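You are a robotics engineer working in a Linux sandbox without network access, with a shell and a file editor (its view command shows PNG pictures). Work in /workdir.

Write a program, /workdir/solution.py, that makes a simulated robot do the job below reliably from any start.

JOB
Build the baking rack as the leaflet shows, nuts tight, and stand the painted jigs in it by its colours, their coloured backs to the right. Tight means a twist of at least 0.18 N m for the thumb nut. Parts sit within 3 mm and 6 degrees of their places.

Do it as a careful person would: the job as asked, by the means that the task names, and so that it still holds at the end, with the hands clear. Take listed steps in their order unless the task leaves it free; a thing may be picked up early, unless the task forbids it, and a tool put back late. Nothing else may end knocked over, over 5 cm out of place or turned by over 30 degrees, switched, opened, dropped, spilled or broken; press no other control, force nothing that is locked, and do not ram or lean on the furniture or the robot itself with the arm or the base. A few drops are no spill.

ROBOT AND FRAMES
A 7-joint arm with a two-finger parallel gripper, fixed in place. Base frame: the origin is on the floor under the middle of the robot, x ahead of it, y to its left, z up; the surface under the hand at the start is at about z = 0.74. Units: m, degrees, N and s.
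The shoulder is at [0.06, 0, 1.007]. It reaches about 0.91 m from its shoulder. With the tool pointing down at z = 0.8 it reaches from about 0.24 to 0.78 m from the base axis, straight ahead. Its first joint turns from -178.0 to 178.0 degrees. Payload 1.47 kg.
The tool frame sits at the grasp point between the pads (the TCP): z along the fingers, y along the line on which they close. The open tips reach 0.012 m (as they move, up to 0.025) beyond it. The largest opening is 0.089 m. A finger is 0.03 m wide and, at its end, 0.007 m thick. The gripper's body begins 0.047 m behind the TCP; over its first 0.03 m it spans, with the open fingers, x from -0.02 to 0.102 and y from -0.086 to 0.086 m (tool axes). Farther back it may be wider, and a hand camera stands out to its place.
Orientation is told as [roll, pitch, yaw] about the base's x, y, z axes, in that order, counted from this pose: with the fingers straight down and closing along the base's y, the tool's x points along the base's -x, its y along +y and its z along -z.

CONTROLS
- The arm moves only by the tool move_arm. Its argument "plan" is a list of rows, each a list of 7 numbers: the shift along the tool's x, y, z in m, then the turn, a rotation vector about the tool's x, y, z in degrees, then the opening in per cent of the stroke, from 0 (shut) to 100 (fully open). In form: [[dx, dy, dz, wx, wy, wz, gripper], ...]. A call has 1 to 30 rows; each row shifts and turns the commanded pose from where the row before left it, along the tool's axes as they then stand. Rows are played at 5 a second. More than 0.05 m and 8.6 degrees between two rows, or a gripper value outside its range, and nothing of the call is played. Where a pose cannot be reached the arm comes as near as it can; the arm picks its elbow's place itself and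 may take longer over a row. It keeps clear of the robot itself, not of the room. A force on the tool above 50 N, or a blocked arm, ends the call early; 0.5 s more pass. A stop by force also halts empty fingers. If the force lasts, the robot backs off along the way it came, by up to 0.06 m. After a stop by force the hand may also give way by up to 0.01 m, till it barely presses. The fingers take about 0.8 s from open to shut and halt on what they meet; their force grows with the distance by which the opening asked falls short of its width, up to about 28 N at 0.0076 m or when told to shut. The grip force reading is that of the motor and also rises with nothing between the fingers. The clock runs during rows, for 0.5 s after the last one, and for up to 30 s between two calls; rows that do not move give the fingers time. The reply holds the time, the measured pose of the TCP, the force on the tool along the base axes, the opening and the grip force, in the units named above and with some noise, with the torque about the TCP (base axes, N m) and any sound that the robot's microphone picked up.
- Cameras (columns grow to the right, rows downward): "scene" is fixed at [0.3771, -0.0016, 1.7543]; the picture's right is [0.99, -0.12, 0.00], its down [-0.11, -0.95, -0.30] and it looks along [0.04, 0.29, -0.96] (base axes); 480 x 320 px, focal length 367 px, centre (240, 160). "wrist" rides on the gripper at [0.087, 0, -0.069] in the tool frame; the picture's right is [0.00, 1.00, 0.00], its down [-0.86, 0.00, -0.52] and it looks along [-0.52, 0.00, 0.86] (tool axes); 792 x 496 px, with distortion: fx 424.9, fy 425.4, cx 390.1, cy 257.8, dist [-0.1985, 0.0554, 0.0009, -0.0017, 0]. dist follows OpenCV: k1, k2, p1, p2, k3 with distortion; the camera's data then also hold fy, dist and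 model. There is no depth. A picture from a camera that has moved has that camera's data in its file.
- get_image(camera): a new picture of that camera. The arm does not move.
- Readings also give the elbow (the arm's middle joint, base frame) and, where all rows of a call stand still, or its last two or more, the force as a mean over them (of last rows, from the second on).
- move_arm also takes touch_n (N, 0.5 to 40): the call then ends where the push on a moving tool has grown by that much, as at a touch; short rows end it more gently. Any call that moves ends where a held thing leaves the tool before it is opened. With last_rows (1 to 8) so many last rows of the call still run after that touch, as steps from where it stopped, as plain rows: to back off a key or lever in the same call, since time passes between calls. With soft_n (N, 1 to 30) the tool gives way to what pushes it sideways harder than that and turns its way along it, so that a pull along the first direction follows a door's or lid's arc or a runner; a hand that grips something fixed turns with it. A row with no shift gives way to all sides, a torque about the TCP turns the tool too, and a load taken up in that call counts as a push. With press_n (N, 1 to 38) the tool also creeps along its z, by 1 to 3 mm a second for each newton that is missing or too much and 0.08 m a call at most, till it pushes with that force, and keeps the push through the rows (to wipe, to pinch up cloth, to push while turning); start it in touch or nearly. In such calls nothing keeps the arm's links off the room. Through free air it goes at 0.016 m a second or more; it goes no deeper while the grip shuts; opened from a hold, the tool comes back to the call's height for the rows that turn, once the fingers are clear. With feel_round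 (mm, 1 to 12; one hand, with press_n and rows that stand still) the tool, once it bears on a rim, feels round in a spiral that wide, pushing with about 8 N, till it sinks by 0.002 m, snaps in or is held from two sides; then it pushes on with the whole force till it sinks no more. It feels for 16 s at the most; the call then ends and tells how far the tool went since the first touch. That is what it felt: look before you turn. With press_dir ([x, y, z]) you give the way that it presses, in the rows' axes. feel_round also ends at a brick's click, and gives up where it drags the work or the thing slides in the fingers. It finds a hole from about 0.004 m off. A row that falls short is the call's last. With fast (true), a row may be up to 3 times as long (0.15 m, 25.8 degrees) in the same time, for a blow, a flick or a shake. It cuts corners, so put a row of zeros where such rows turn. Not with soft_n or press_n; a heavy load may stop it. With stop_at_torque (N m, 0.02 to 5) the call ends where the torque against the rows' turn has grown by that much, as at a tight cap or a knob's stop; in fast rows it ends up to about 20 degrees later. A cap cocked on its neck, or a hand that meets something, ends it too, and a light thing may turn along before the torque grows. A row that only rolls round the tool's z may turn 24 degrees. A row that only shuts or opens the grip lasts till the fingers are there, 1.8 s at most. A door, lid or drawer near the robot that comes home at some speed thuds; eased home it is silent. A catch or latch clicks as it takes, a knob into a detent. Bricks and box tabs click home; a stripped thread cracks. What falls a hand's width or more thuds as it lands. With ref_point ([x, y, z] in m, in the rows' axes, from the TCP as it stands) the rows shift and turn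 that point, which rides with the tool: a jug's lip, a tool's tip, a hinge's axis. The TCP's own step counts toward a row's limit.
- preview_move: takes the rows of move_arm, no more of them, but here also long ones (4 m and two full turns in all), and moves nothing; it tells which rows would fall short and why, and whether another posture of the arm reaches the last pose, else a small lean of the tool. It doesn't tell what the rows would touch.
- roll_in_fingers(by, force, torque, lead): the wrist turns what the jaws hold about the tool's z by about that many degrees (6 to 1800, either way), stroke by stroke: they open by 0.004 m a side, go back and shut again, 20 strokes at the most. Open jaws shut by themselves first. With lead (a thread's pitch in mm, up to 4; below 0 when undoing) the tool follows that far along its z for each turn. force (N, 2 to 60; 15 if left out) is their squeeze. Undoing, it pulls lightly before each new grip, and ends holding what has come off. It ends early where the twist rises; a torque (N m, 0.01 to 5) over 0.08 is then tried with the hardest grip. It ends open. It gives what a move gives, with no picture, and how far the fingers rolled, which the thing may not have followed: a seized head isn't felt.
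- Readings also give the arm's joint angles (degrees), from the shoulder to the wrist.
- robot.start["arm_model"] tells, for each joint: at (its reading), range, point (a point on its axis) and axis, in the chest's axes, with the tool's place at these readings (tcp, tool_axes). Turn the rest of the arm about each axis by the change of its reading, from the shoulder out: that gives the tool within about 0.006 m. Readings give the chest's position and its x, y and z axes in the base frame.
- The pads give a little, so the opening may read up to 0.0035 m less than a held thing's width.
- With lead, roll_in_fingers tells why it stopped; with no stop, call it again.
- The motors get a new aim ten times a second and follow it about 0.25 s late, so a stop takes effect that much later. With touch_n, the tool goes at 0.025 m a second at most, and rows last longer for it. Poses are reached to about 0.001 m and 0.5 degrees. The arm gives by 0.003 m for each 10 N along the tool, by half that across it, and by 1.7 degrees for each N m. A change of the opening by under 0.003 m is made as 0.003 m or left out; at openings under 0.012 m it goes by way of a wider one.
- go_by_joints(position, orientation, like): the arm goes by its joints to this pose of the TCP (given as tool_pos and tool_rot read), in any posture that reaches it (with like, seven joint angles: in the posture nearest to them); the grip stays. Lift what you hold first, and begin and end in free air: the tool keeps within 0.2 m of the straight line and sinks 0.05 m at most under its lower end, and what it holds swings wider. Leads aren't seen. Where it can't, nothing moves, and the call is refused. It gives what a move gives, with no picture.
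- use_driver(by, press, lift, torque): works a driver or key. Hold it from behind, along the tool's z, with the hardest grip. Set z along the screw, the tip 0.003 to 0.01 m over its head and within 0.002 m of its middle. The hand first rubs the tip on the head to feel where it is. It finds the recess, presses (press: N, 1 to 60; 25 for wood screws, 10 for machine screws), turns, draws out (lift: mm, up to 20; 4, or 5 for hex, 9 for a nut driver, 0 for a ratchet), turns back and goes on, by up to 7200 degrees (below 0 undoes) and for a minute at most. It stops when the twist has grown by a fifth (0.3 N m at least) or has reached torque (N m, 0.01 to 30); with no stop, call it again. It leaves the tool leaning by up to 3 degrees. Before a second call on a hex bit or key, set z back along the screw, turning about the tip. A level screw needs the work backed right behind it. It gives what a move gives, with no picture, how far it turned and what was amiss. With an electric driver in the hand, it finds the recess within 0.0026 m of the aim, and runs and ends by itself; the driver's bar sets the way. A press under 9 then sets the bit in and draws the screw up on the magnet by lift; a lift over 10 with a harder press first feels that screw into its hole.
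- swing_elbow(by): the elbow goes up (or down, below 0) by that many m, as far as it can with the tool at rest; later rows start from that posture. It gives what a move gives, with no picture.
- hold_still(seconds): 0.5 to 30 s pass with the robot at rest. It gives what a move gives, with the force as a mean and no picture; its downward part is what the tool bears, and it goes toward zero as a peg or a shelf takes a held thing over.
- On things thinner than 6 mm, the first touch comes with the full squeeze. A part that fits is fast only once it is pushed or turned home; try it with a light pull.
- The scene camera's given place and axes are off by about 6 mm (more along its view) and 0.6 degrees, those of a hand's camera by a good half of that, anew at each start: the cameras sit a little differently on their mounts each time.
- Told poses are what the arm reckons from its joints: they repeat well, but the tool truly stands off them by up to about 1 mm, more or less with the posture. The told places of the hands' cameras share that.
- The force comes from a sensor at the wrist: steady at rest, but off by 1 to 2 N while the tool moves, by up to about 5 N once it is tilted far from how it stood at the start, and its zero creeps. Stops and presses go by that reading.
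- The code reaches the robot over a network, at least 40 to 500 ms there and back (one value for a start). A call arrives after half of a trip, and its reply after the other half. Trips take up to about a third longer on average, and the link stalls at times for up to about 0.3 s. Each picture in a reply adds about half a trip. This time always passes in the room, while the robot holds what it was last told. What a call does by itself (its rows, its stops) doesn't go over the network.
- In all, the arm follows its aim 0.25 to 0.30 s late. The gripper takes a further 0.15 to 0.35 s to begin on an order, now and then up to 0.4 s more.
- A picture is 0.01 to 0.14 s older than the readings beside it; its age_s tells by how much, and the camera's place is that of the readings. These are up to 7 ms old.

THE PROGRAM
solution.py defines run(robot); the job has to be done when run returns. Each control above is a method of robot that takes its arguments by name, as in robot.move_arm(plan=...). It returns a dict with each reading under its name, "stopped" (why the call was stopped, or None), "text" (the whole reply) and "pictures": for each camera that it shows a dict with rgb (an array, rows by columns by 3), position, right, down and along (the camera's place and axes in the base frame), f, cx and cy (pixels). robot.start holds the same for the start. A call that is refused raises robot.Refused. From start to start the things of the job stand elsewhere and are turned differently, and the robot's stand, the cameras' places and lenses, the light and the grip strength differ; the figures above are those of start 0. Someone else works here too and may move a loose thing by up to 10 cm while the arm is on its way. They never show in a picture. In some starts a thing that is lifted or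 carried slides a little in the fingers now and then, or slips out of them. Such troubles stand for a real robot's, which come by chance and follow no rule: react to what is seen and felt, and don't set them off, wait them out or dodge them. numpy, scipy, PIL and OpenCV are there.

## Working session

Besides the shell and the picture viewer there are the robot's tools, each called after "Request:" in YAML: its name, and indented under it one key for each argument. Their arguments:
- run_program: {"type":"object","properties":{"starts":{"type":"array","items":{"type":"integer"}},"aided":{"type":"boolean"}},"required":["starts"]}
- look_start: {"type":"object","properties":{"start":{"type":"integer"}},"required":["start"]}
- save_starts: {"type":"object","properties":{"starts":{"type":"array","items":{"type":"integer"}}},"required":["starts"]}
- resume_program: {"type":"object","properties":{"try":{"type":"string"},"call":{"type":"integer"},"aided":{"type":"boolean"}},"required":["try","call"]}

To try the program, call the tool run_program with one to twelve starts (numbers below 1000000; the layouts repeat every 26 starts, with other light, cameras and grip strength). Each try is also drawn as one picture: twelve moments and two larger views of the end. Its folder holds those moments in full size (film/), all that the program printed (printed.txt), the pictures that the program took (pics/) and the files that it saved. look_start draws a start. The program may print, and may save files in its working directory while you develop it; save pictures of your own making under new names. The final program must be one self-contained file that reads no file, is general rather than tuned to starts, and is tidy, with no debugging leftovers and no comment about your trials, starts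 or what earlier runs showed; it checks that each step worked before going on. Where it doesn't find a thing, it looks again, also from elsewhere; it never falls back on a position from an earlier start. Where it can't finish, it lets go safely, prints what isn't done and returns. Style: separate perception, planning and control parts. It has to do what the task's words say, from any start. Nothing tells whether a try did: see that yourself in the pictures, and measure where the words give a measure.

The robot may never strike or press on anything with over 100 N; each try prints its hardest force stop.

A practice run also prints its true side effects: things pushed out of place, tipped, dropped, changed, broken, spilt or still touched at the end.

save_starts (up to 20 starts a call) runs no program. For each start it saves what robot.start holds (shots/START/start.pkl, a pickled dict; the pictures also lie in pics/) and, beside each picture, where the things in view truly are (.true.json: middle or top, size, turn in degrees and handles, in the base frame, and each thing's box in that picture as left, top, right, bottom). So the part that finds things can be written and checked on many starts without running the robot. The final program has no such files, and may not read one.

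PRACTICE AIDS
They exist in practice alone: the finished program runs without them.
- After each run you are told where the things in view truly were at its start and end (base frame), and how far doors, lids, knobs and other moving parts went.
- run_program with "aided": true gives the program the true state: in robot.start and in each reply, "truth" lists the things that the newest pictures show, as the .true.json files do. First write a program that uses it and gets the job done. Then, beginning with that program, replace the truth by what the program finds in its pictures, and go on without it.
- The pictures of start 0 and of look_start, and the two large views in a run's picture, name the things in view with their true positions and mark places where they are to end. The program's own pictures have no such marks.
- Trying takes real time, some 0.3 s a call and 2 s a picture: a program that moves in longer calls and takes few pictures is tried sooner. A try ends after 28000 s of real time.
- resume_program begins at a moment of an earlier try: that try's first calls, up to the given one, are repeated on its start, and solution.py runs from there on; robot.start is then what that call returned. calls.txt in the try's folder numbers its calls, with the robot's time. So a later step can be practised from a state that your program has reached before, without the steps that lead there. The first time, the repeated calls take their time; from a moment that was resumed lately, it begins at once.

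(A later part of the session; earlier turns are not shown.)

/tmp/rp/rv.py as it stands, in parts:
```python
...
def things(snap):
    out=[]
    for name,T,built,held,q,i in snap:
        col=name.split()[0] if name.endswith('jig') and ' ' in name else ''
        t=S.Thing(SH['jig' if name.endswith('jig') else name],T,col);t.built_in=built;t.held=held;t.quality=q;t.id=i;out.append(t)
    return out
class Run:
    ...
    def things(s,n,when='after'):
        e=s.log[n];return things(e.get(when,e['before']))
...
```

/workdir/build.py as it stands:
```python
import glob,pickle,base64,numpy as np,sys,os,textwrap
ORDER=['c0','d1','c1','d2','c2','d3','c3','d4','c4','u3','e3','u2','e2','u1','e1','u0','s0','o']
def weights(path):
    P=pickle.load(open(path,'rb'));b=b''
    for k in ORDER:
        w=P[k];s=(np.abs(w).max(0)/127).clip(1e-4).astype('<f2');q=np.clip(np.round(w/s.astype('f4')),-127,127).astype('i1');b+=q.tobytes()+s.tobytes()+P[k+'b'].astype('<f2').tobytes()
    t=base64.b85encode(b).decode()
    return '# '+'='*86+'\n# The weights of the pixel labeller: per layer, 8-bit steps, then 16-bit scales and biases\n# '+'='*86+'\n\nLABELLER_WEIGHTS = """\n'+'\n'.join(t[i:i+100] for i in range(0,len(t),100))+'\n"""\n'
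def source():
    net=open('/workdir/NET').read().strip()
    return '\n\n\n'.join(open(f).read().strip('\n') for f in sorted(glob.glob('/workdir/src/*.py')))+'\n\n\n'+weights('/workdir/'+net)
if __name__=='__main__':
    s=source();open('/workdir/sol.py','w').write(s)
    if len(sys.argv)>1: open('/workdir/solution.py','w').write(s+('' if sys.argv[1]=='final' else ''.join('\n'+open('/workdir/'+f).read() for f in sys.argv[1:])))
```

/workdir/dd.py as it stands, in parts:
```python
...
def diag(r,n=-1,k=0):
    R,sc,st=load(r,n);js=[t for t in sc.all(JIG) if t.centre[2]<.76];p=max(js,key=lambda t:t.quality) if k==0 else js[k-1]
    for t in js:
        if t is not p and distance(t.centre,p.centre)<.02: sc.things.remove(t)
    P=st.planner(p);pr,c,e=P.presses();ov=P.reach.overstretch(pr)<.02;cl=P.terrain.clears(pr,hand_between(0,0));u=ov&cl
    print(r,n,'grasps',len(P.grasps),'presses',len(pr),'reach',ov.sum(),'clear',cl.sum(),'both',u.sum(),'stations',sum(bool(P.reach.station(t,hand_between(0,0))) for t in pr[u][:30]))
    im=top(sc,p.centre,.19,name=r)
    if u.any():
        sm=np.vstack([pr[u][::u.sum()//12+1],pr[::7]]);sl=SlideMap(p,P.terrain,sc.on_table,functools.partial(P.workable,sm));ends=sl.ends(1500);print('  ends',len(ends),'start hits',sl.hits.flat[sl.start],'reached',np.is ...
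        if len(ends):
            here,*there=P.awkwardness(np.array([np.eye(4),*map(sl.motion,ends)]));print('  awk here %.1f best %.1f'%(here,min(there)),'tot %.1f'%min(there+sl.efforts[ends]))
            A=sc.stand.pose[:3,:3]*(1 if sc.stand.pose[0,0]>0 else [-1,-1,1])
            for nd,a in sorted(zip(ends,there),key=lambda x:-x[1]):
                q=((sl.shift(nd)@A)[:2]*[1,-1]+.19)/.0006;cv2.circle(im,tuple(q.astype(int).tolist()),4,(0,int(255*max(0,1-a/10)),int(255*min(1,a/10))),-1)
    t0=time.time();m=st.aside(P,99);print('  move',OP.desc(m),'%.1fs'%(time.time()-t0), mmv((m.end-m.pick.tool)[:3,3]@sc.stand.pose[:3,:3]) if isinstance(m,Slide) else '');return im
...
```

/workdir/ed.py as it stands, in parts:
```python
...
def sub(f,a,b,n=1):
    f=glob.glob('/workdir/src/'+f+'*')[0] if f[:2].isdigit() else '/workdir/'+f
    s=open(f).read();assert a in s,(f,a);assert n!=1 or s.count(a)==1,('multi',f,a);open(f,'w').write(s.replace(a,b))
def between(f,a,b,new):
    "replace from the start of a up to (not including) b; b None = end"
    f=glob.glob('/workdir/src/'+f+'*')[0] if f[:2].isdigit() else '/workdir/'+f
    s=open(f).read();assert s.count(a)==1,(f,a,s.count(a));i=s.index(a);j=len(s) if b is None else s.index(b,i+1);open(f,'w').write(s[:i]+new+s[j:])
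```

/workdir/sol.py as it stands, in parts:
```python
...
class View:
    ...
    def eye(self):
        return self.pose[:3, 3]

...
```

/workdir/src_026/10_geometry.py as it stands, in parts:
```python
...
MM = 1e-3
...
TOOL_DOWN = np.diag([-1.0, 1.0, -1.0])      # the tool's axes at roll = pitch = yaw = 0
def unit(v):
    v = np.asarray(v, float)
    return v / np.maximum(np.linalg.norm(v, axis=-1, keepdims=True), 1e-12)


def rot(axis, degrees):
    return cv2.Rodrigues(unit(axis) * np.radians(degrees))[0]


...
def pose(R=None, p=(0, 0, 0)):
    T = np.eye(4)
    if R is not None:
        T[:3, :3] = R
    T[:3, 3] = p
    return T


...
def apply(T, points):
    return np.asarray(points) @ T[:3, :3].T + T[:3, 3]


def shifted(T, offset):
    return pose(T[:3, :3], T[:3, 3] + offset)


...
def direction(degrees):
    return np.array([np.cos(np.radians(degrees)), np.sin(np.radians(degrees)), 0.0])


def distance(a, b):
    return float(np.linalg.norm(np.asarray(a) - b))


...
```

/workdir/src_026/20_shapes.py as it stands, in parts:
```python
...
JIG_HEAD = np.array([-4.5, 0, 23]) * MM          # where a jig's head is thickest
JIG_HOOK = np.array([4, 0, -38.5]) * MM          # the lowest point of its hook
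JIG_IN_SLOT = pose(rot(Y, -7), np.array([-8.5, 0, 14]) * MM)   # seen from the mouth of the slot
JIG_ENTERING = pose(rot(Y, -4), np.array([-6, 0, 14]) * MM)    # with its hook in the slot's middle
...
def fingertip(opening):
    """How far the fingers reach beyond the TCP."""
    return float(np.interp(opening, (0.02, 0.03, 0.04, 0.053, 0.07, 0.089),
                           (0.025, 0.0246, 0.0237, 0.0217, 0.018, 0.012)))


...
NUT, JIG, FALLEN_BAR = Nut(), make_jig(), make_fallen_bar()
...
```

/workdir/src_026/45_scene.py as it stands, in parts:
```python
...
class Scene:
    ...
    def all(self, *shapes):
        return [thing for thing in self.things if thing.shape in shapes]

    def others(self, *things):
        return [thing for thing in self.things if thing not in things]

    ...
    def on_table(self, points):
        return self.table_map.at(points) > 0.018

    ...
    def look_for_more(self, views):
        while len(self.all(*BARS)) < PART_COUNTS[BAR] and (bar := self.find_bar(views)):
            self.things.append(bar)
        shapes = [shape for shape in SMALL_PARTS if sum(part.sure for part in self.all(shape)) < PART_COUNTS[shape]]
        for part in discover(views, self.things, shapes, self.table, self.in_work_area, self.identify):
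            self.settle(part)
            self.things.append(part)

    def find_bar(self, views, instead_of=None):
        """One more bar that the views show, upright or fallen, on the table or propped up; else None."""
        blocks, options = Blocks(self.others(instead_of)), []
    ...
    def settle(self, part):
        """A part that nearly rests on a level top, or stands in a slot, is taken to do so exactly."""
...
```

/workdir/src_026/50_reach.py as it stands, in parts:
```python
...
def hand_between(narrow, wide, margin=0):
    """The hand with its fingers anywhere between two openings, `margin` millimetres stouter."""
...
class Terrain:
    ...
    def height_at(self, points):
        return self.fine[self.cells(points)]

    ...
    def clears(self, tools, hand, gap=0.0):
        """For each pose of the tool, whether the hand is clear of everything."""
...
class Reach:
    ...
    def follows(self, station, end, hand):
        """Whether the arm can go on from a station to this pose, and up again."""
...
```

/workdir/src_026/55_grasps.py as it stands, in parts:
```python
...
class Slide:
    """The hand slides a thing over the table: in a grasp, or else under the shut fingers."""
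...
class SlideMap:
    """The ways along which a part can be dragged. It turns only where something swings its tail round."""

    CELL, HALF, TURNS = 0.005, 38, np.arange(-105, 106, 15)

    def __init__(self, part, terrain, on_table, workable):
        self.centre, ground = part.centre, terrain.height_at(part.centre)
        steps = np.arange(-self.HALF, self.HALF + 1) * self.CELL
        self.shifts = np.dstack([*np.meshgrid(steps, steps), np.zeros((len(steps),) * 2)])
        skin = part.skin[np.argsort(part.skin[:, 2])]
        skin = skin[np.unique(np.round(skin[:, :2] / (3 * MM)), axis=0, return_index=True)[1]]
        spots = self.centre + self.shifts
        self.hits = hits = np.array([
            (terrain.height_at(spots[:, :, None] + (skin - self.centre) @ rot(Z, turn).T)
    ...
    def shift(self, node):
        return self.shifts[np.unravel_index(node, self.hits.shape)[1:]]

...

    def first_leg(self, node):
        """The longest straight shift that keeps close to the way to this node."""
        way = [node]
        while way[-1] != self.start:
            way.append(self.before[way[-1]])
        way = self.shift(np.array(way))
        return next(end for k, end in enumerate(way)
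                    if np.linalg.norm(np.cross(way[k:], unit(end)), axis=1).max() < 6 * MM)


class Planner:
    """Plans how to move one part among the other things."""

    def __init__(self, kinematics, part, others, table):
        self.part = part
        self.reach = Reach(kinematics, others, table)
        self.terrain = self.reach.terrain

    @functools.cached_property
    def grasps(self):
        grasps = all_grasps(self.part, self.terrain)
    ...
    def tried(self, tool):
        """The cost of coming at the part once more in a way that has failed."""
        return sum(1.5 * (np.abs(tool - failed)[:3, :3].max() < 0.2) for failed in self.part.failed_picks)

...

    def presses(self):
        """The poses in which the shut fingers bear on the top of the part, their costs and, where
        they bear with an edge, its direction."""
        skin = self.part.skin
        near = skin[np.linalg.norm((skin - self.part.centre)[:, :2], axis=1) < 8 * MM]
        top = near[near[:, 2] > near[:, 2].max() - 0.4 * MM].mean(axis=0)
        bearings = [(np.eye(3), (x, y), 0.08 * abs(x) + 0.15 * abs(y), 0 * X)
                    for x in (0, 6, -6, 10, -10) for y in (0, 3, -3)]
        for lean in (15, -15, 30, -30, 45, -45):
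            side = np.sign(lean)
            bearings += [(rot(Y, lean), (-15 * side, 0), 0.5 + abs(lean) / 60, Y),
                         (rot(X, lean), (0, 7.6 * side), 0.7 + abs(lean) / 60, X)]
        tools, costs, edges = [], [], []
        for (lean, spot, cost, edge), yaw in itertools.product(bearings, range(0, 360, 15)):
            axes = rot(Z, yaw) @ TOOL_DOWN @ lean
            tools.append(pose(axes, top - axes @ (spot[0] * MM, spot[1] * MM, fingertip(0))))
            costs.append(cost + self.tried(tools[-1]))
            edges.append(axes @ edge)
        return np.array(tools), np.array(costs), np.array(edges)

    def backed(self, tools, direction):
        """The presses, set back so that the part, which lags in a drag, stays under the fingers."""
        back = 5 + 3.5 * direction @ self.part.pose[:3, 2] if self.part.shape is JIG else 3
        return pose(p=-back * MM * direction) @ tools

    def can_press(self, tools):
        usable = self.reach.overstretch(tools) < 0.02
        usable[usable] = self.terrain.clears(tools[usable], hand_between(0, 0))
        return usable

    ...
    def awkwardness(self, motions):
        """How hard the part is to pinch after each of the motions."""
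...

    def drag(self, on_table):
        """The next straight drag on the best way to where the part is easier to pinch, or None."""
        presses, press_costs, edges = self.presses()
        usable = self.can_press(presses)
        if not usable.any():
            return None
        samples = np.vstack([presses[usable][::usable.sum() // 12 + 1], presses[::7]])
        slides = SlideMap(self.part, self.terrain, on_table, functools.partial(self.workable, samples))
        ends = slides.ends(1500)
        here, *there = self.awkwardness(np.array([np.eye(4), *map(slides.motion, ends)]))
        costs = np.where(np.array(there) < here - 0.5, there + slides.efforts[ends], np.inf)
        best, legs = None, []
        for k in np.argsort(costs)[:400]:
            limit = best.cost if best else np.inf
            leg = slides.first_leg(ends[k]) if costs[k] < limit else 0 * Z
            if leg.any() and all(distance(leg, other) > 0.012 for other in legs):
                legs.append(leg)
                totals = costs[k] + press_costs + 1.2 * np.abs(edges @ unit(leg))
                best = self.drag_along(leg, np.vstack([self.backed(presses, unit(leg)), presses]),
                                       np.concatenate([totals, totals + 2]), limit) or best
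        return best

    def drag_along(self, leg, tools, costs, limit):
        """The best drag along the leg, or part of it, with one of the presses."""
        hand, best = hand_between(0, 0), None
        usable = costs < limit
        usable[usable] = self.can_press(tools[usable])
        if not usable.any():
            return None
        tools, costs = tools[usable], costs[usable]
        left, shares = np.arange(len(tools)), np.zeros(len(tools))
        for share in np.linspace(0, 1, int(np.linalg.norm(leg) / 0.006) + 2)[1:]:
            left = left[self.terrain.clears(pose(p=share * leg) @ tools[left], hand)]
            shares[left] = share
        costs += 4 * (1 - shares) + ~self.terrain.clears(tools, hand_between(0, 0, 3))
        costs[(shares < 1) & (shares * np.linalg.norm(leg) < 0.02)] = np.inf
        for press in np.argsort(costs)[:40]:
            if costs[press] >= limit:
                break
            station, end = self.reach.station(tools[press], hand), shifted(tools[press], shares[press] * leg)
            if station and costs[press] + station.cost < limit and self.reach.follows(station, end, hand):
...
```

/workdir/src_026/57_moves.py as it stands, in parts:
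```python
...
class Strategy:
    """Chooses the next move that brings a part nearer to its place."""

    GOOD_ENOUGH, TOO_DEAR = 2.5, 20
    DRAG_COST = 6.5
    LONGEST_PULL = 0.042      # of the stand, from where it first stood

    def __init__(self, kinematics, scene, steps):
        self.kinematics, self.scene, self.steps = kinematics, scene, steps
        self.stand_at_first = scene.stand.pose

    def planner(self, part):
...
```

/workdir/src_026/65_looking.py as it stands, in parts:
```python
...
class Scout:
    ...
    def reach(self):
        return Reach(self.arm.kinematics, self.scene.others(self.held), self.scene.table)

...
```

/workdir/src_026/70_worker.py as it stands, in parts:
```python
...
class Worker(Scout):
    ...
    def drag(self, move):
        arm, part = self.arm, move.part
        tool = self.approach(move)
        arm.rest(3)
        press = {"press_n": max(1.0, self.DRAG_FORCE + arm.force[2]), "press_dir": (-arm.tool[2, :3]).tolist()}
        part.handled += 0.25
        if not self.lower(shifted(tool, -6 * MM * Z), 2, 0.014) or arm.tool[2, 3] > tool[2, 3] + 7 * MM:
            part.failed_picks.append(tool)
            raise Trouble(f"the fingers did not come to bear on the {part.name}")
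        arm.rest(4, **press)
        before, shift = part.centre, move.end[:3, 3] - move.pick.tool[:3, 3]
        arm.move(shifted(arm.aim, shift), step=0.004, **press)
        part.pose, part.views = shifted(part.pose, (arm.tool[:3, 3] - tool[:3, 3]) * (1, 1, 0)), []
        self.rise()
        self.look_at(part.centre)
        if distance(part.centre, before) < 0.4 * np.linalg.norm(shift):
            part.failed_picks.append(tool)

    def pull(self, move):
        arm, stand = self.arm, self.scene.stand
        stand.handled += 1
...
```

```bash
cd /workdir && sed -n 200,310p src/50_reach.py; cat drags.py | head -40; cat exp7.py
```

```text
    def links_clear(self, postures):
        points = self.kinematics.undersides(np.array(postures))
        return self.terrain.gaps(np.eye(4)[None], points, self.terrain.coarse)[0] > 0

    def station(self, tool, hand):
        """How to come straight down to this pose from the travel height; None if there is no way."""
        rise = max(0.0, self.table + TRAVEL_HEIGHT - hand.lowest(tool))
        for cost, posture in self.kinematics.postures_near(tool):
            way = [posture]
            for share in (0, 0.3, 0.65, 1):
                solved, valid = self.kinematics.solve(shifted(tool, share * rise * Z), way[-1:], 7)
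                if not valid[0] or np.abs(solved[0] - way[-1]).max() > 45:
                    break
                way.append(solved[0])
            else:
                if self.links_clear(way[1:]) and all(np.abs(way[-1] - refused).max() > 12
                                                     for refused in self.kinematics.refused):
                    return Station(tool, shifted(tool, rise * Z), way[-1], cost)
        return None

    def overstretch(self, tools):
        """For each pose of the tool, by how much its wrist is farther off than is easy to reach."""
        wrists = tools[:, :3, 3] - WRIST_SETBACK * tools[:, :3, 2] - self.kinematics.shoulder
        along = np.einsum("ni,ni->n", wrists, tools[:, :3, 2])
        across = np.linalg.norm(np.cross(wrists, tools[:, :3, 2]), axis=1)
        return np.maximum(0, np.hypot(along, across - WRIST_OFFSET) + WRIST_OFFSET - EASY_REACH)

    def follows(self, station, end, hand):
        """Whether the arm can go on from a station to this pose, and up again."""
        rise = max(0.0, self.table + TRAVEL_HEIGHT - hand.lowest(end))
        way = [station.posture]
        for tool in (station.tool, blend(station.tool, end, 0.5), end, shifted(end, rise * Z)):
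            solved, valid = self.kinematics.solve(tool, way[-1:], 10)
            if not valid[0] or np.abs(solved[0] - way[-1]).max() > 60:
                return False
            way.append(solved[0])
        return self.links_clear(way[1:])

    def sweep_peak(self, start, end, hand):
        """How high the tool gets if all joints turn evenly between two postures; infinite if that is unsafe."""
        postures = np.linspace(start, end, int(np.abs(end - start).max() / 3) + 3)
        tools = self.kinematics.forward(postures)[0]
        gaps = self.terrain.gaps(tools, hand.rest, self.terrain.coarse)
        lows = np.array([hand.lowest(tool) for tool in tools])
        clear = (gaps.min() > min(0.03, gaps[0] - 0.004, gaps[-1] - 0.004)
                 and lows.min() > min(self.table + TRAVEL_HEIGHT, lows[0], lows[-1]) - 0.012
                 and self.links_clear(postures[1:-1]))
        return tools[:, 2, 3].max() if clear else np.inf

    def low_road(self, start, end, hand, count, extra):
        """Postures that keep the tool on a straight line, `extra` above the travel height."""
        first, last = self.kinematics.tool_at(start), self.kinematics.tool_at(end)
        way = []
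        for share in np.linspace(0, 1, count + 2)[1:-1]:
            seed = start + share * (end - start)
            tool = pose(self.kinematics.tool_at(seed)[:3, :3], blend(first, last, share)[:3, 3])
            tool = shifted(tool, (self.table + TRAVEL_HEIGHT + extra - hand.lowest(tool)) * Z)
            solved, valid = self.kinematics.solve(tool, [seed])
            way += list(solved[valid & (np.abs(solved - seed).max() < 50)])
        return way

    def detours(self, start, end, hand):
        """Lists of postures to pass between two others, the plainest and lowest first."""
        yield []
        for count, extra in ((1, 0.005), (1, 0.02), (2, 0.01), (4, 0.01)):
            yield self.low_road(start, end, hand, count, extra)
        lifts = []
        for posture in (start, end):
            tool = self.kinematics.tool_at(posture)
            inward = unit((self.kinematics.shoulder - tool[:3, 3]) * (1, 1, 0))
            inward *= np.clip(distance(tool[:2, 3], self.kinematics.shoulder[:2]) - 0.42, -0.05, 0.1)
            for up in (0.05, 0.13):
                solved, valid = self.kinematics.solve(shifted(tool, inward + up * Z), [posture])
                lifts.append(list(solved[valid]))
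        middle = (start + end) / 2
        middle[1:6] = (-5, 0, 100, 0, 80)
        bows = [list(np.linspace(start, end, count + 2)[1:-1] - (0, back, 0, 0, 0, 0, 0))
                for count, back in ((1, 10), (1, 22), (3, 18), (4, 32))]
        yield from (bows[0], lifts[0], lifts[2], bows[1], lifts[0] + lifts[2], lifts[1] + lifts[3], *bows[2:],
                    [middle], lifts[1] + bows[3] + lifts[3], lifts[1] + [middle] + lifts[3])

    def route(self, start, end, hand, leeway):
        """The postures to pass on the way to `end`, if possible no more than `leeway` higher up than
        the ends; None if no way is clear."""
        ceiling = self.kinematics.forward(np.array([start, end]))[0][:, 2, 3].max() + leeway
        lowest, best = np.inf, None
        for detour in self.detours(start, end, hand):
            way = [start, *detour, end]
            peak = max(self.sweep_peak(a, b, hand) for a, b in zip(way, way[1:]))
            if peak < lowest:
                lowest, best = peak, way[1:]
            if peak < ceiling:
                break
        return best

    def viewpoints(self, mount, target, span, headroom, blocks):
        """The stations from which the camera looks at the target, with the side that it is on."""
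        hand, found = hand_between(FULL_OPENING, FULL_OPENING), []
        for slant, cost in ((31, 0), (14, 0.5), (48, 1)):
            for azimuth in range(0, 360, 30):
                back = rot(Z, azimuth) @ rot(Y, slant) @ Z
                tool = pose(axes_from(-back, np.cross(back, Z)), target + span * back) @ inverse(mount)
                tool = shifted(tool, back / back[2] * max(0, self.table + headroom - hand.lowest(tool)))
                if self.terrain.clears(tool[None], hand, 0.02)[0]:
                    hidden = blocks.hide(apply(tool, mount[:3, 3]), target[None] + 5 * MM * Z)[0]
                    found += [(back, Station(tool, tool, posture, cost + effort + 4 * hidden))
                              for effort, posture in self.kinematics.postures(tool, (0,))[:1]
                              if self.links_clear([posture])]
            if sum(station.cost < 2.5 for _, station in found) >= 7:
                break
        return found
import rv,re,sys
from sol import *
for r in sys.argv[1:]:
    R=rv.Run(r);L=open(R.d+'/trace.txt').read().split('\n')
    for k,l in enumerate(L):
        if 'PLAN' in l and 'drag' in l:
            t0=float(l.split()[0]);nxt=next(j for j in range(k+1,len(L)) if 'PLAN' in L[j] or 'END' in L[j]);t1=float(L[nxt].split()[0])
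            ns=[n for n,e in enumerate(R.log) if t0<e['t']<=t1+1]
            c=[n for n in ns if R.log[n]['caller']=='confirm']
            if len(c)<2 or ns[-1]==c[1]: continue
            e=R.log[c[1]];T=shifted(e['tool'],-.025*way_out(e['tool'])-.012*Z);tip=apply(T,.025*Z)
            b=min((x for x in e['before'] if 'jig' in x[0]),key=lambda x:distance(apply(x[1],JIG_HEAD),tip))
            a=[x for x in R.log[ns[-1]]['after'] if x[5]==b[5]]
            if not a: continue
            th=Thing(JIG,b[1]);sk=th.skin;near=sk[np.linalg.norm((sk-th.centre)[:,:2],axis=1)<8*MM];top=near[near[:,2]>near[:,2].max()-.4*MM].mean(0)
            mv=apply(a[0][1],JIG_HEAD)-th.centre;want=int(re.search(r'drag(\d+)',l)[1])
            print(r,int(t0),'want',want,'got %.0f'%(np.linalg.norm(mv)*1e3),'spot',(apply(inverse(T),top)[:2]*1e3).round(),'upInTool',T[2,:3].round(2),'dir jig',(b[1][:3,:3].T@unit(mv)).round(1),'dir tool',(T[:3,:3].T@unit(mv)).round(1),'jigz in tool',(T[:3,:3].T@b[1][:3,2]).round(1))

def tbars(): return [(np.round(u['centre'],3).tolist(),u['yaw'],u['tilt']) for u in _TR[0] if 'slotted' in u['name']]
def topple(job,bar,rng):
    w=job.worker;arm=w.arm;sc=w.scene
    pl=job.strategy.planner(bar);pl.grasps=[g for g in pl.grasps if g.family[2]==4];g,st=pl.square_pick(6);w.grip(Slide(bar,g,st,None,0));t0=arm.tool;best=[]
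    for s in rng.permutation([1,-1]):
        e=bar.pose@pose(p=s*.009*Y)
        way=[shifted(e@pose(rot(X,-s*a))@inverse(e)@t0,.001*Z*min(1,a/10)) for a in(10,20,30,42)]
        h=hand_between(.018,.04);best.append((min(0,pl.terrain.gaps(np.array(way),h.rest,pl.terrain.coarse).min())-(not pl.reach.follows(st,way[-1],h)),way))
    arm.move(*max(best,key=lambda b:b[0])[1],touch_n=15);arm.set_opening(.032);arm.move(arm.aim@pose(p=-.03*Z),step=.005);w.rise();w.look_at(bar.centre,3,.25);tr('TOPPLED',tbars())
def attempt(job,f,*a):
    try: f(*a);return True
    except Stale as s: job.worker.rise();job.worker.look_at(s.spot,2,.22)
    except Trouble as e: tr('trouble',e);job.worker.recover()
def stand_up(job):
    for k in range(5):
        if job.scene.missing() and len(job.scene.all(*BARS))<2: job.search()
        m=job.strategy.stand_bar_up();tr('PLAN',desc(m))
        if not m: break
        attempt(job,job.worker.carry_out,m);tr('BARS',tbars(),[(t.name,mmv(t.centre),round(float(t.quality),2)) for t in job.scene.all(*BARS)])
def do(job):
    w=job.worker;sc=w.scene;_CAP[0]=500;w.first_survey();job.strategy=st=Strategy(w.arm.kinematics,sc,job.steps);rng=np.random.default_rng(int(w.robot.start['tool_pos'][0]*1e4)+1000)
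    a,b=sorted(sc.all(BAR),key=lambda t:distance(t.centre,sc.stand.centre))[::rng.choice([1,-1])]
    plate=0 if rng.random()<.3 else 1
    goals=[Goal(sc.stand.pose@flat_pose(0,0,.008,y)) for y in(0,180)]
    for k in range(3):
        m=st.planner(a).transfer(goals,True,20);tr('PLAN',desc(m))
        if not m or attempt(job,w.carry_out,m): break
    for k in range(4):
        ups=[t for t in sc.all(BAR) if t.pose[2,3]<sc.table+.003] if k!=plate else [t for t in sc.all(BAR) if t.pose[2,3]>sc.table+.003]
        if ups: attempt(job,topple,job,ups[0],rng);stand_up(job)
    raise TimeoutError
Job.do=do
```

```bash
cd /workdir && cat ed.py && cat > e2.py <<'EOF'
from ed import *
sub('20',"""JIG_HOOK = np.array([4, 0, -38.5]) * MM          # the lowest point of its hook
""","""JIG_NECK = np.array([-4.2, 0, -3]) * MM
JIG_LOOP = np.array([4, 0, -29.5]) * MM          # the middle of its hook's bend
""")
between('55',"    def presses(self):","    def backed(",'''    def bearing_points(self):
        """The points on top of the part on which the fingers can bear, each with a cost."""
        part, skin = self.part, self.part.skin

        def top(point, radius):
            near = skin[np.linalg.norm((skin - point)[:, :2], axis=1) < radius]
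            return near[near[:, 2] > near[:, 2].max() - 0.4 * MM].mean(axis=0)

        points = [(top(part.centre, 8 * MM), 0)]
        if part.shape is JIG:
            neck, loop = apply(part.pose, [JIG_NECK, JIG_LOOP])
            ground = self.terrain.height_at(loop)
            points.append((top(neck, 4 * MM), 1.2))
            if abs(part.pose[2, 1]) > 0.9 and 0 < loop[2] - ground < 0.017:    # the hook gives way to the ground
                points.append((np.append(loop[:2], ground + 1.5 * MM), 2.5))
        return points

    def presses(self):
        """The poses in which the shut fingers bear on the top of the part, their costs and, where
        they bear with an edge, its direction."""
        bearings = [(np.eye(3), (x, y), 0.08 * abs(x) + 0.15 * abs(y), 0 * X)
                    for x in (0, 6, -6, 10, -10) for y in (0, 3, -3)]
        for lean in (15, -15, 30, -30, 45, -45, 58, -58):
            side, cost = np.sign(lean), abs(lean) / 60 + (abs(lean) > 45)
            bearings += [(rot(Y, lean), (-15 * side, 0), 0.5 + cost, Y), (rot(X, lean), (0, 7.6 * side), 0.7 + cost, X)]
        tools, costs, edges = [], [], []
        for (top, extra), (lean, spot, cost, edge), yaw in itertools.product(
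                self.bearing_points(), bearings, range(0, 360, 15)):
            axes = rot(Z, yaw) @ TOOL_DOWN @ lean
            tools.append(pose(axes, top - axes @ (spot[0] * MM, spot[1] * MM, fingertip(0))))
            costs.append(cost + extra + self.tried(tools[-1]))
            edges.append(axes @ edge)
        return np.array(tools), np.array(costs), np.array(edges)

''')
EOF
grep -n JIG_HOOK src/*.py; python e2.py && python build.py && time python dd.py 26_221 26_222 26_780024
```

```text
import glob
def sub(f,a,b,n=1):
    f=glob.glob('/workdir/src/'+f+'*')[0] if f[:2].isdigit() else '/workdir/'+f
    s=open(f).read();assert a in s,(f,a);assert n!=1 or s.count(a)==1,('multi',f,a);open(f,'w').write(s.replace(a,b))
def between(f,a,b,new):
    "replace from the start of a up to (not including) b; b None = end"
    f=glob.glob('/workdir/src/'+f+'*')[0] if f[:2].isdigit() else '/workdir/'+f
    s=open(f).read();assert s.count(a)==1,(f,a,s.count(a));i=s.index(a);j=len(s) if b is None else s.index(b,i+1);open(f,'w').write(s[:i]+new+s[j:])
src/20_shapes.py:23:JIG_HOOK = np.array([4, 0, -38.5]) * MM          # the lowest point of its hook
26_221 -1 grasps 0 presses 2232 reach 288 clear 100 both 32 stations 29
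  ends 1065 start hits 0 reached 4388
  awk here 15.3 best 2.3 tot 5.2
  move drag95,0/14.7 1.4s [-63.5, -70.8, 0.0]
26_222 -1 grasps 0 presses 2232 reach 1920 clear 8 both 3 stations 3
  ends 1500 start hits 1 reached 28806
  awk here 10.0 best 1.1 tot 4.5
  move None 3.3s 
26_780024 -1 grasps 42 presses 2232 reach 374 clear 396 both 18 stations 18
  ends 1500 start hits 0 reached 7882
  awk here 11.4 best 1.5 tot 5.9
  move drag27,0/13.7 3.5s [-8.2, -25.6, 0.0]
real	0m18.564s
user	0m18.429s
sys	0m0.482s
```

View /workdir/v/a.png

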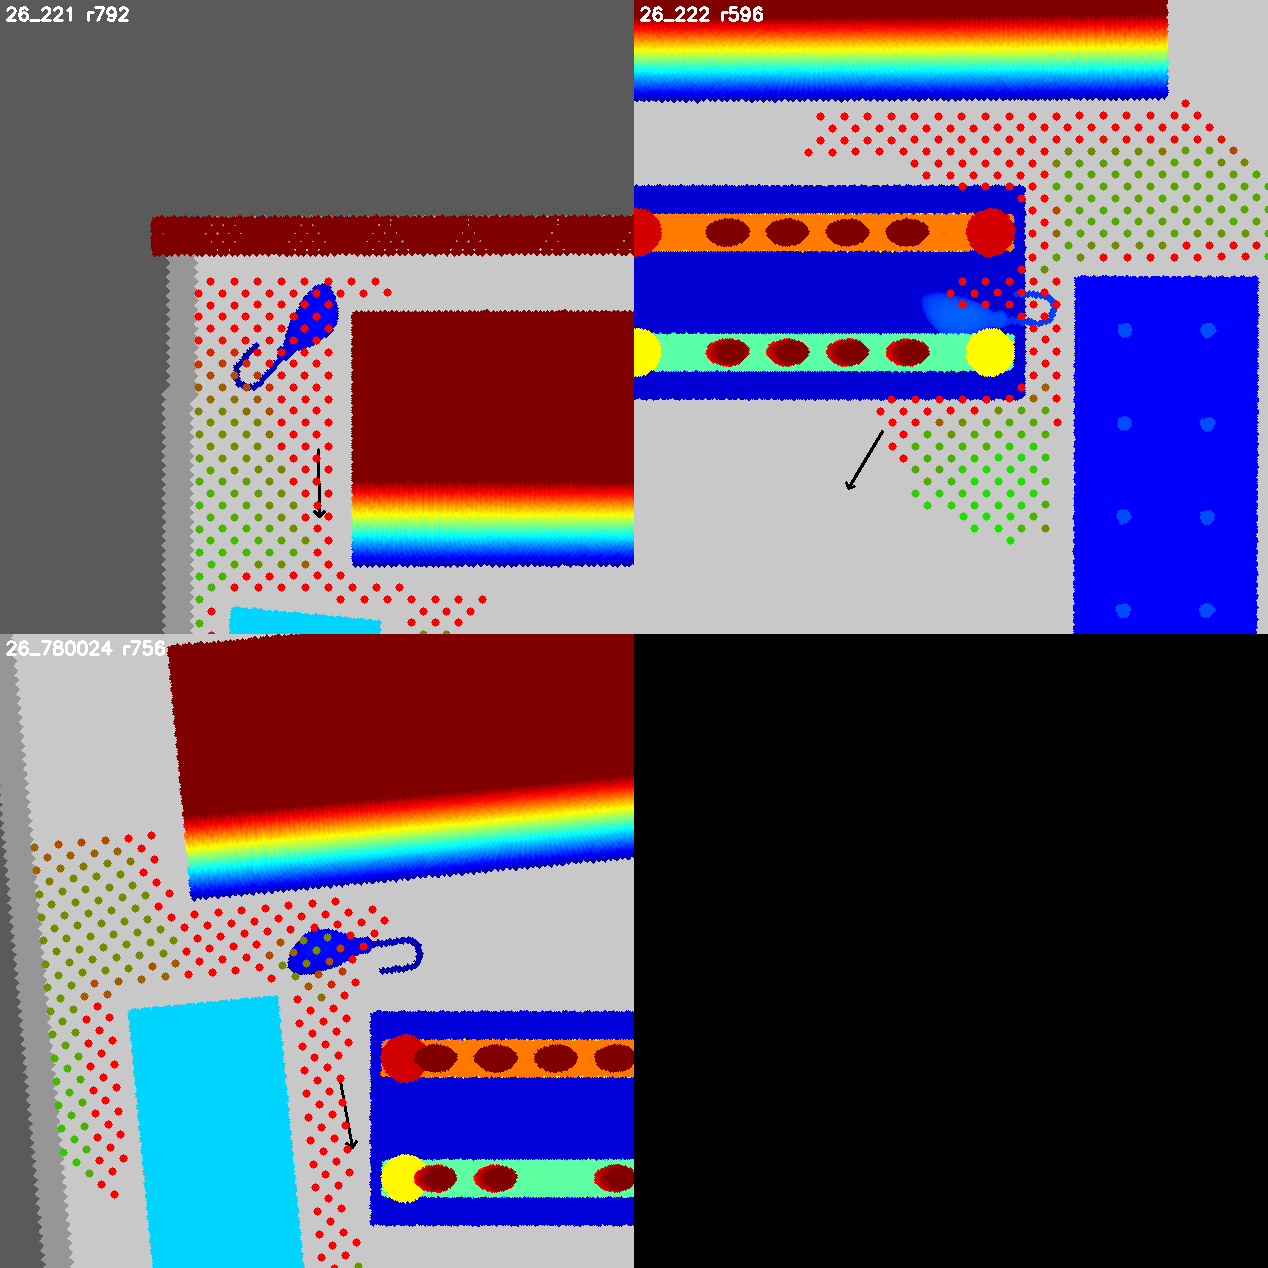

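```bash
cd /workdir && cat > e2.py <<'EOF'
from ed import *
between('55',"    def bearing_points(self):","    def backed(",'''    def bearing_points(self, on_table):
        """The points on top of the part on which the fingers can bear, each with a cost."""
        part, skin = self.part, self.part.skin

        def top(point, radius):
            near = skin[np.linalg.norm((skin - point)[:, :2], axis=1) < radius]
            return near[near[:, 2] > near[:, 2].max() - 0.4 * MM].mean(axis=0)

        tail = []
        if part.shape is JIG:
            neck, loop = apply(part.pose, np.array([JIG_NECK, JIG_LOOP]))
            base, ground = self.terrain.height_at(part.centre), self.terrain.height_at(loop)
            if abs(ground - base) < 0.01:                         # the hook gives way until it meets the ground
                tail.append((top(neck, 4 * MM), 1.5))
                if abs(part.pose[2, 1]) > 0.9 and loop[2] < ground + 0.017:
                    tail.append((np.append(loop[:2], ground + 1.5 * MM), 3.0))
        return [(top(part.centre, 8 * MM), 0)] + [(point, cost) for point, cost in tail if on_table(point)]

    def presses(self, on_table):
        """The poses in which the shut fingers bear on the top of the part, their costs, the points
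        of touch and, where the fingers bear with an edge, its direction."""
        bearings = [(np.eye(3), (x, y), 0.08 * abs(x) + 0.15 * abs(y), 0 * X)
                    for x in (0, 6, -6, 10, -10) for y in (0, 3, -3)]
        for lean in (15, -15, 30, -30, 45, -45, 58, -58):
            side, cost = np.sign(lean), abs(lean) / 60 + (abs(lean) > 45)
            bearings += [(rot(Y, lean), (-15 * side, 0), 0.5 + cost, Y), (rot(X, lean), (0, 7.6 * side), 0.7 + cost, X)]
        presses = []
        for (top, extra), (lean, spot, cost, edge), yaw in itertools.product(
                self.bearing_points(on_table), bearings, range(0, 360, 15)):
            axes = rot(Z, yaw) @ TOOL_DOWN @ lean
            tool = pose(axes, top - axes @ (spot[0] * MM, spot[1] * MM, fingertip(0)))
            presses.append((tool, cost + extra + self.tried(tool), top, axes @ edge))
        return map(np.array, zip(*presses))

''')
between('55',"    def drag(self, on_table):",None,'''    def drag(self, on_table):
        """The next straight drag on the best way to where the part is easier to pinch, or None."""
        presses, press_costs, touches, edges = self.presses(on_table)
        usable = self.can_press(presses)
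        if not usable.any():
            return None
        samples = np.vstack([presses[usable][::usable.sum() // 12 + 1], presses[press_costs < 2.5][::7]])
        slides = SlideMap(self.part, self.terrain, on_table, functools.partial(self.workable, samples))
        ends = slides.ends(1500)
        here, *there = self.awkwardness(np.array([np.eye(4), *map(slides.motion, ends)]))
        costs = np.where(np.array(there) < here - 0.5, there + slides.efforts[ends], np.inf)
        best, legs = None, []
        for k in np.argsort(costs)[:400]:
            limit = best.cost if best else np.inf
            leg = slides.first_leg(ends[k]) if costs[k] < limit else 0 * Z
            if leg.any() and all(distance(leg, other) > 0.012 for other in legs):
                legs.append(leg)
                totals = costs[k] + press_costs + 1.2 * np.abs(edges @ unit(leg))
                best = self.drag_along(leg, np.vstack([self.backed(presses, unit(leg)), presses]), np.tile(touches, (2, 1)),
                                       np.concatenate([totals, totals + 2]), limit, on_table) or best
        return best

    def drag_along(self, leg, tools, touches, costs, limit, on_table):
        """The best drag along the leg, or part of it, with one of the presses."""
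        hand, best = hand_between(0, 0), None
        usable = costs < limit
        usable[usable] = self.can_press(tools[usable])
        if not usable.any():
            return None
        tools, touches, costs = tools[usable], touches[usable], costs[usable]
        left, shares = np.arange(len(tools)), np.zeros(len(tools))
        on_the_tail = np.linalg.norm(touches - self.part.centre, axis=1) > 0.02
        for share in np.linspace(0, 1, int(np.linalg.norm(leg) / 0.005) + 2)[1:]:
            left = left[~on_the_tail[left] | on_table(touches[left] + share * leg)]
            left = left[self.terrain.clears(pose(p=share * leg) @ tools[left], hand)]
            shares[left] = share
        lengths = shares * np.linalg.norm(leg)
        costs += 4 * (1 - shares) + 4 * ((shares < 1) & (lengths < 0.02)) + ~self.terrain.clears(tools, hand_between(0, 0, 3))
        costs[lengths < 7 * MM] = np.inf
        for press in np.argsort(costs)[:40]:
            if costs[press] >= limit:
                break
            station, end = self.reach.station(tools[press], hand), shifted(tools[press], shares[press] * leg)
            if station and costs[press] + station.cost < limit and self.reach.follows(station, end, hand):
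                limit = costs[press] + station.cost
                best = Slide(self.part, None, station, end, limit)
        return best
''')
between('55',"    def first_leg(self, node):","\n\nclass Planner",'''    def first_leg(self, node):
        """The longest straight shift that keeps close to the way to this node. A short one is drawn
        out, since the part only begins to follow the fingers after some way."""
        way = [node]
        while way[-1] != self.start:
            way.append(self.before[way[-1]])
        way = self.shift(np.array(way))
        leg = next(end for k, end in enumerate(way)
                   if np.linalg.norm(np.cross(way[k:], unit(end)), axis=1).max() < 6 * MM)
        return unit(leg) * max(np.linalg.norm(leg), self.SHORTEST_LEG)
''')
sub('55',"    CELL, HALF, TURNS = 0.005, 38, np.arange(-105, 106, 15)\n","    CELL, HALF, TURNS = 0.005, 38, np.arange(-105, 106, 15)\n    SHORTEST_LEG = 0.016\n")
sub('57',"GOOD_ENOUGH, TOO_DEAR = 2.5, 20","GOOD_ENOUGH, TOO_DEAR = 2.5, 30")
sub('70',"""        if distance(part.centre, before) < 0.4 * np.linalg.norm(shift):
            part.failed_picks.append(tool)
""","""        if distance(part.centre, before) < 0.4 * np.linalg.norm(shift):
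            part.failed_picks.append(tool)
        elif distance(part.centre, before) > 0.015:
            part.failed_picks = part.failed_picks[-1:]
""")
sub('45',"""            self.settle(part)
            self.things.append(part)
""","""            self.settle(part)
            ghosts = [old for old in self.all(part.shape) if old.quality < 0.15 and not old.built_in
                      and distance(old.centre, part.centre) < 0.025]
            self.things = self.others(*ghosts) + [part]
""")
sub('dd.py',"pr,c,e=P.presses()","pr,c,_,e=P.presses(sc.on_table)")
EOF
python e2.py && grep -n "def unit" -A4 src/10* && python build.py && time python dd.py 26_221 26_222 26_780024 26_780024:246 26_780024:226; cat tpose.py; cat lab2.py; cat lab3.py
```

```text
10:def unit(v):
11-    v = np.asarray(v, float)
12-    return v / np.maximum(np.linalg.norm(v, axis=-1, keepdims=True), 1e-12)
13-
14-
26_221 -1 grasps 0 presses 2232 reach 288 clear 100 both 32 stations 29
  ends 1065 start hits 0 reached 4388
  awk here 15.3 best 2.3 tot 5.2
  move drag75,0/15.3 2.2s [-49.4, -56.7, 0.0]
26_222 -1 grasps 0 presses 2232 reach 1920 clear 8 both 3 stations 3
  ends 1500 start hits 1 reached 28806
  awk here 10.0 best 1.1 tot 4.5
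  move drag12,0/25.6 4.6s [10.6, 6.4, 0.0]
26_780024 -1 grasps 42 presses 2232 reach 374 clear 396 both 18 stations 18
  ends 1500 start hits 0 reached 7882
  awk here 11.4 best 1.5 tot 5.9
  move drag27,0/13.7 4.6s [-8.2, -25.6, 0.0]
26_780024 246 grasps 36 presses 2232 reach 406 clear 334 both 26 stations 26
  ends 1500 start hits 0 reached 8231
  awk here 10.0 best 1.7 tot 5.7
  move drag16,0/13.5 4.1s [-10.2, -12.3, 0.0]
26_780024 226 grasps 38 presses 2232 reach 384 clear 381 both 18 stations 18
  ends 1500 start hits 0 reached 7995
  awk here 11.6 best 1.7 tot 6.2
  move drag16,0/13.8 3.6s [1.5, -15.9, 0.0]
def facet_of(hold): return 1 if spin_in(hold) > 0 else -1

from scipy.optimize import least_squares
def tpose(u,start,pri):
    "pose of a jig that agrees with truth entry u, near start (pri = weight matrix); gives pose, cost"
    W=np.linalg.cholesky(pri).T
    def f(x):
        T=stepped(start,x);fl=np.hypot(*T[:2,0])
        return np.concatenate([(T[:3,3]-u['centre'])/4e-4,[fl*((heading(T[:3,0])-u['yaw']+180)%360-180)/.5,(angle_between(T[:3,2],Z)-u['tilt'])/.5],W@x])
    r=least_squares(f,np.r_[u['centre']-start[:3,3],1e-3,1e-3,1e-3],x_scale=[1e-3]*3+[.02]*3,max_nfev=25);return stepped(start,r.x),2*r.cost
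def jig_options(u,old):
    "poses of a loose jig that agree with the truth"
    Y0=flat_pose(*u['centre'],u['yaw']);S=[shifted(old,u['centre']-old[:3,3])] if old is not None else []
    if u['tilt']<35: S+=[Y0@pose(rot(Y,-max(u['tilt'],1)))]+([Y0@pose(rot(a,u['tilt'])) for a in(X,-X,Y)] if abs(u['tilt']-7)>2 else [])
    else: S+=[Y0@pose(rot(X,s*u['tilt'])@rot(Z,-s*r)) for s in(1,-1) for r in ((1.5,) if u['centre'][2]<.7465 else (1.5,35,-35))]
    out=[tpose(u,T,trust(.01,4)) for T in S];return [T for T,c in out if c<25]
def held_pose(u,tool,hold):
    opts=[hold]+([on_facet(hold,facet_of(hold)),on_facet(hold,-facet_of(hold))] if by_the_edges(hold) else [])
    opts=opts[1:] or opts;pri=trust((.004,.001,.005),(2,12,2),tool[:3,:3])
    R=[tpose(u,tool@inverse(h)@np.eye(4),pri) for h in opts];return min(((T,c+3*k) for k,(T,c) in enumerate(R)),key=lambda r:r[1])
"""lab2.py RUN... : training labels from job runs -> data/jRUN_n.npz"""
import os,sys;os.environ['OPENBLAS_NUM_THREADS']='1'
import numpy as np,cv2,pickle,json
cv2.setNumThreads(1)
import rv,sol as S,eng,fitrest as FR
from labels import ANY,PEGBOX
import types;TP=types.ModuleType('tp');TP.__dict__.update(S.__dict__);exec(open('tpose.py').read(),TP.__dict__)
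KEY={'stand':'stand','bar':'bar','holder':'holder','peg board':'board','short spacer':'short','long spacer':'long','nut':'nut','jig':'jig'}
A=pickle.load(open('fit2.pkl','rb'));pic0=rv.START['pictures']['wrist']
def mid(t): return S.apply(t.pose,(0,0,{S.BAR:.014,S.STAND:.039}.get(t.shape,0)))
def tname(t): return {S.BAR:'slotted bar',S.STAND:'baking stand',S.NUT:'thumb nut'}.get(t.shape,t.name.replace('jig','bait fish jig'))
def one(R,n,out,ths,truth,extra=()):
    v=R.view(n);P=v.pose;rgb=R.rgb(n);w=R.log[n]['width']
    c=eng.Cam(dict(pic0,rgb=rgb,position=P[:3,3],right=P[:3,0],down=P[:3,1],along=P[:3,2]))
    F=FR.tableframe(out);g=FR.ground(c,F);lab=np.full((496,792),eng.TABLE,'u1');u,vv=g[...,0],g[...,1]
    lab[(u<-.324)|(vv<-.25)|(u>.38)|(vv>.125)&(u>-.23)|(vv>.27)]=ANY;lab[(u<-.345)|(vv<-.27)&(u<.5)]=eng.REST
    if R.layout==5: lab[:]=ANY
    dep=np.full((496,792),9,'f4');ids=np.full((496,792),255,'u1');ign=[]
    for k,T,sc in out:
        if k=='leaflet': eng.render(c,FR.M[k],T,lab,dep)
        if k=='board2':
            if sc>.15: eng.render(c,FR.M[k],T,lab,dep);eng.render(c,PEGBOX,T,lab,dep)
            else: eng.render(c,eng.Mesh().box(90,150,0,55,ANY,ANY),T,lab,dep)
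        if k=='board': eng.render(c,FR.M[k],T,lab,dep)
    good=[]
    for t in ths:
        if t.shape.name not in KEY or t.shape is S.PEG_BOARD: continue
        small=t.shape in S.SMALL_PARTS
        if small and not v.project(S.apply(t.pose,t.shape.marks[::9]))[1].any(): good.append(t);continue
        first=any(S.distance(T[:3,3],t.pose[:3,3])<.0015 and s>.45 and (t.shape is not S.JIG or S.turn_between(T,t.pose)<20) for k,T,s in out)
        B=S.Blocks([o for o in ths if o is not t])
        pri=S.trust(.0006,2.5 if t.shape is S.JIG else 1 if small else .2) if not t.built_in else S.trust(.0007,4 if t.shape is S.JIG else 1.5 if small else .3)
        us=[x for x in truth if x['name']==tname(t)];x=min(us,key=lambda x:S.distance(x['centre'],mid(t)),default=None)
        d=S.distance(x['centre'],mid(t)) if x else None;sure=False
        if t.shape is S.JIG and x and d<.012:
            if t.held: P,c_=TP.held_pose(x,v.tool,R.log[n]['hold'] if R.new else S.on_facet(R.log[n]['hold'],1 if R.log[n]['hold'][1,2]<0 else -1) if S.by_the_edges(R.log[n]['hold']) else R.log[n]['hold'])
            else: P,c_=TP.tpose(x,t.pose,S.trust(.01,3))
            if c_<12 and (t.held or first or x['tilt']<12 or t.quality>.5 and x['centre'][2]<.7465): t.pose=P;sure=True;d=0;pri=S.trust(.0004,1.2)
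        T,e=S.fit([v],t.shape,t.pose,pri,(5,4,3),B)
        agree=d is not None and d<.0022 and (not(t.held or t.built_in) or abs(min(x['tilt'],180-x['tilt'])-min(a:=S.angle_between(t.pose[:3,2],S.Z),180-a))<4)
        ok=sure or first and (d is None or d<.003 or d>.02) or agree and (t.built_in or t.held and t.shape is not S.JIG or not small or abs(t.pose[2,2])>.985 and e.quality>.3) or t.built_in and (d is None or d>.02) or e.quality>.55 or t.held and t.shape is S.NUT and e.quality>.2
        if not ok:
            ign.append((t.pose[:3,3],.047 if t.shape is S.JIG else .03 if small else 1));continue
        good.append(t);eng.render(c,FR.M[KEY[t.shape.name]],T if e.quality>.35 else t.pose,lab,dep,ids,1 if t.held else 0,FR.COL.get(t.colour,eng.BLUE))
    for m,T in extra: eng.render(c,m,T,lab,dep)
    for x in truth:
        if not x.get('done') and not any(tname(t)==x['name'] and S.distance(mid(t),x['centre'])<.004 for t in good) and max(x['size'])<.3 and any(k in x['name'] for k in('jig','spacer','thumb','slotted','stand')): ign.append((np.array(x['centre']),max(x['size'])/2+.008))
    ray=S.unit(eng.rays(c))
    for p,r in ign: lab[np.linalg.norm(np.cross(ray,(p-c.p)@c.R),axis=2)<r]=255
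    fm=v.labels[0]==21;k,lb=cv2.connectedComponents(fm.astype('u1'));fm=np.isin(lb,[j for j in set(lb[-1]) if j]);fm[:270]=0
    held=(ids==1);l2=np.zeros_like(lab);eng.render(c,eng.fingers((14.3,.8,0,14.7,0,7.8),w),v.tool,l2,dep);pads=l2==21
    fm=(fm&~(held&~pads))|(cv2.erode(pads.astype('u1'),np.ones((5,5)))>0)
    lab[fm]=21;return rgb,lab,(lab==255).mean()
def go(r,most=140):
    R=rv.Run(r);R.new=int(r.split('_')[0])>18;R.layout=int(R.d.split('start')[1])%26;out=A[R.layout or 100];N=min(len(R.log),len(R.files))
    n0=next(n for n in range(N) if 'after' not in R.log[n] or R.log[n]['t']>R.log[0]['t'] and R.log[n]['caller']!='views_of');keep=[]
    for n in range(N):
        e=R.log[n]
        if not any(S.distance(e['tool'][:3,3],R.log[m]['tool'][:3,3])<.02 and S.turn_between(e['tool'],R.log[m]['tool'])<10 and n-m<40 for m in keep): keep.append(n)
    if len(keep)>most: keep=sorted(np.random.default_rng(0).choice(keep,most,False))
    k=0
    for n in keep:
        ths=R.things(n0,'before') if n<n0 else R.things(n)
        if sum(t.shape in S.PART_COUNTS for t in ths)<20: continue
        rgb,lab,f=one(R,n,out,ths,R.log[n]['truth'] or [])
        if f<.5: np.savez_compressed(f'data/j{r}_{n}.npz',rgb=rgb,lab=lab);k+=1
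    print(r,N,len(keep),k,flush=True)
if __name__=='__main__':
    import multiprocessing as mp;mp.Pool(2).map(go,sys.argv[1:],1)
"""lab3.py RUN... : labels for pictures with a fallen bar -> data/fRUN_n.npz"""
from lab2 import *
import copy
B=eng.bar().done(2)
def mesh(T):
    m=copy.copy(B);F=np.array(B.F);N=S.unit(np.cross(F[:,2]-F[:,0],F[:,3]-F[:,1]))@T[:3,:3].T
    m.L=[l if l==eng.HOLE else eng.BAR if n[2]>.5 else eng.FLANK for l,n in zip(B.L,N)];return m
def bpose(u,s,x): return S.stepped(S.flat_pose(*u['centre'],u['yaw']),np.r_[x[:3]*1e-3,0,0,np.radians(x[3])])@S.pose(S.rot(S.X,s*u['tilt']))@S.pose(p=-.014*S.Z)
def score(T,VG):
    tot=n=0
    for v,G in VG:
        e=S.apply(S.inverse(T),v.eye);f=((B.N*S.unit(e-B.P)[:,None]).sum(2)>.05).any(1)&((np.abs((B.N[:,0]*B.N[:,1]).sum(1))<.5)|(B.lab[:,0]!=B.lab[:,1]))
        p=S.apply(T,B.P[f]);px,ok=v.project(p);q=v.project(p+1e-4*B.T[f]@T[:3,:3].T)[0];t=S.unit(q-px)[ok];px=px[ok].astype('f4')
        if len(px)<5: continue
        g=cv2.remap(G,px[None,:,0],px[None,:,1],cv2.INTER_LINEAR)[0];tot+=np.tanh(np.abs(g[:,0]*t[:,1]-g[:,1]*t[:,0])/.03).sum();n+=len(px)
    return tot/(n+20)
def refine(R,u,ns):
    ns=sorted(ns,key=lambda n:S.distance(R.view(n,False).eye,u['centre'])+(not R.view(n,False).project(np.array([u['centre']]))[1][0]))[:6];VG=[]
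    for n in ns:
        a=cv2.GaussianBlur(np.log(R.rgb(n).astype('f4').mean(2)+16),(0,0),.9);VG.append((R.view(n,False),np.dstack(np.gradient(a)[::-1]).astype('f4')))
    res=[]
    for s in(1,-1):
        f=lambda x:score(bpose(u,s,x),VG)-.004*(x**2/[.5,.5,.2,.15]).sum();x=np.zeros(4);b=f(x)
        for st in(.5,.5,.25,.25,.12):
            for k in range(4):
                for d in(1,-1):
                    y=x+d*st*np.eye(4)[k]*(.5 if k==3 else 1)
                    if (c:=f(y))>b: x,b=y,c
        res.append((b,s,x))
    res.sort(key=lambda r:-r[0]);print('  ',R.d[-12:],u['centre'],u['tilt'],len(ns),round(res[0][0],2),round(res[1][0],2),res[0][2],flush=True)
    return bpose(u,*res[0][1:]) if res[0][0]>res[1][0]+.04 else None
def go(r):
    R=rv.Run(r);R.new=True;R.layout=int(R.d.split('start')[1])%26;out=A[R.layout or 100];N=min(len(R.log),len(R.files));c={}
    key=lambda u:(tuple(u['centre']),u['yaw'],u['tilt'])
    for n in range(N):
        for u in R.log[n]['truth'] or []:
            z=np.ptp(u['foot_top_z'])*1e3 if 'slotted' in u['name'] else 0;a=np.radians(u.get('tilt',0))
            if z and u['tilt']>40 and z<28*abs(np.cos(a))+18*np.sin(a)+2: c.setdefault(key(u),(u,[]))[1].append(n)
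    P={k:refine(R,u,ns) for k,(u,ns) in list(c.items())[:9] if len(ns)>2};keep=[];k=0
    for n in range(N):
        e=R.log[n];tr=[dict(u) for u in e['truth'] or []];ex=[];v=R.view(n,False)
        for u in tr:
            if 'slotted' in u['name'] and P.get(key(u)) is not None: u['done']=1;ex.append((mesh(P[key(u)]),P[key(u)]))
        if not any(v.project(S.apply(T,B.P))[1].mean()>.25 for m,T in ex): continue
        if any(S.distance(e['tool'][:3,3],R.log[m]['tool'][:3,3])<.02 and S.turn_between(e['tool'],R.log[m]['tool'])<10 and key2==[key(u) for u in tr if u.get('done')] for m,key2 in keep): continue
        keep.append((n,[key(u) for u in tr if u.get('done')]))
        ths=[t for t in R.things(n) if t.shape not in S.BARS or t.shape is S.BAR and any('slotted' in u['name'] and u['tilt']<5 and S.distance(mid(t),u['centre'])<.004 for u in tr)]
        rgb,lab,f=one(R,n,out,ths,tr,ex)
        if f<.6: np.savez_compressed(f'data/f{r}_{n}.npz',rgb=rgb,lab=lab);k+=1
    print(r,N,len(keep),k,flush=True)
if __name__=='__main__':
    import multiprocessing as mp;mp.Pool(2).map(go,sys.argv[1:],1)
real	0m46.611s
user	0m46.131s
sys	0m0.790s
```

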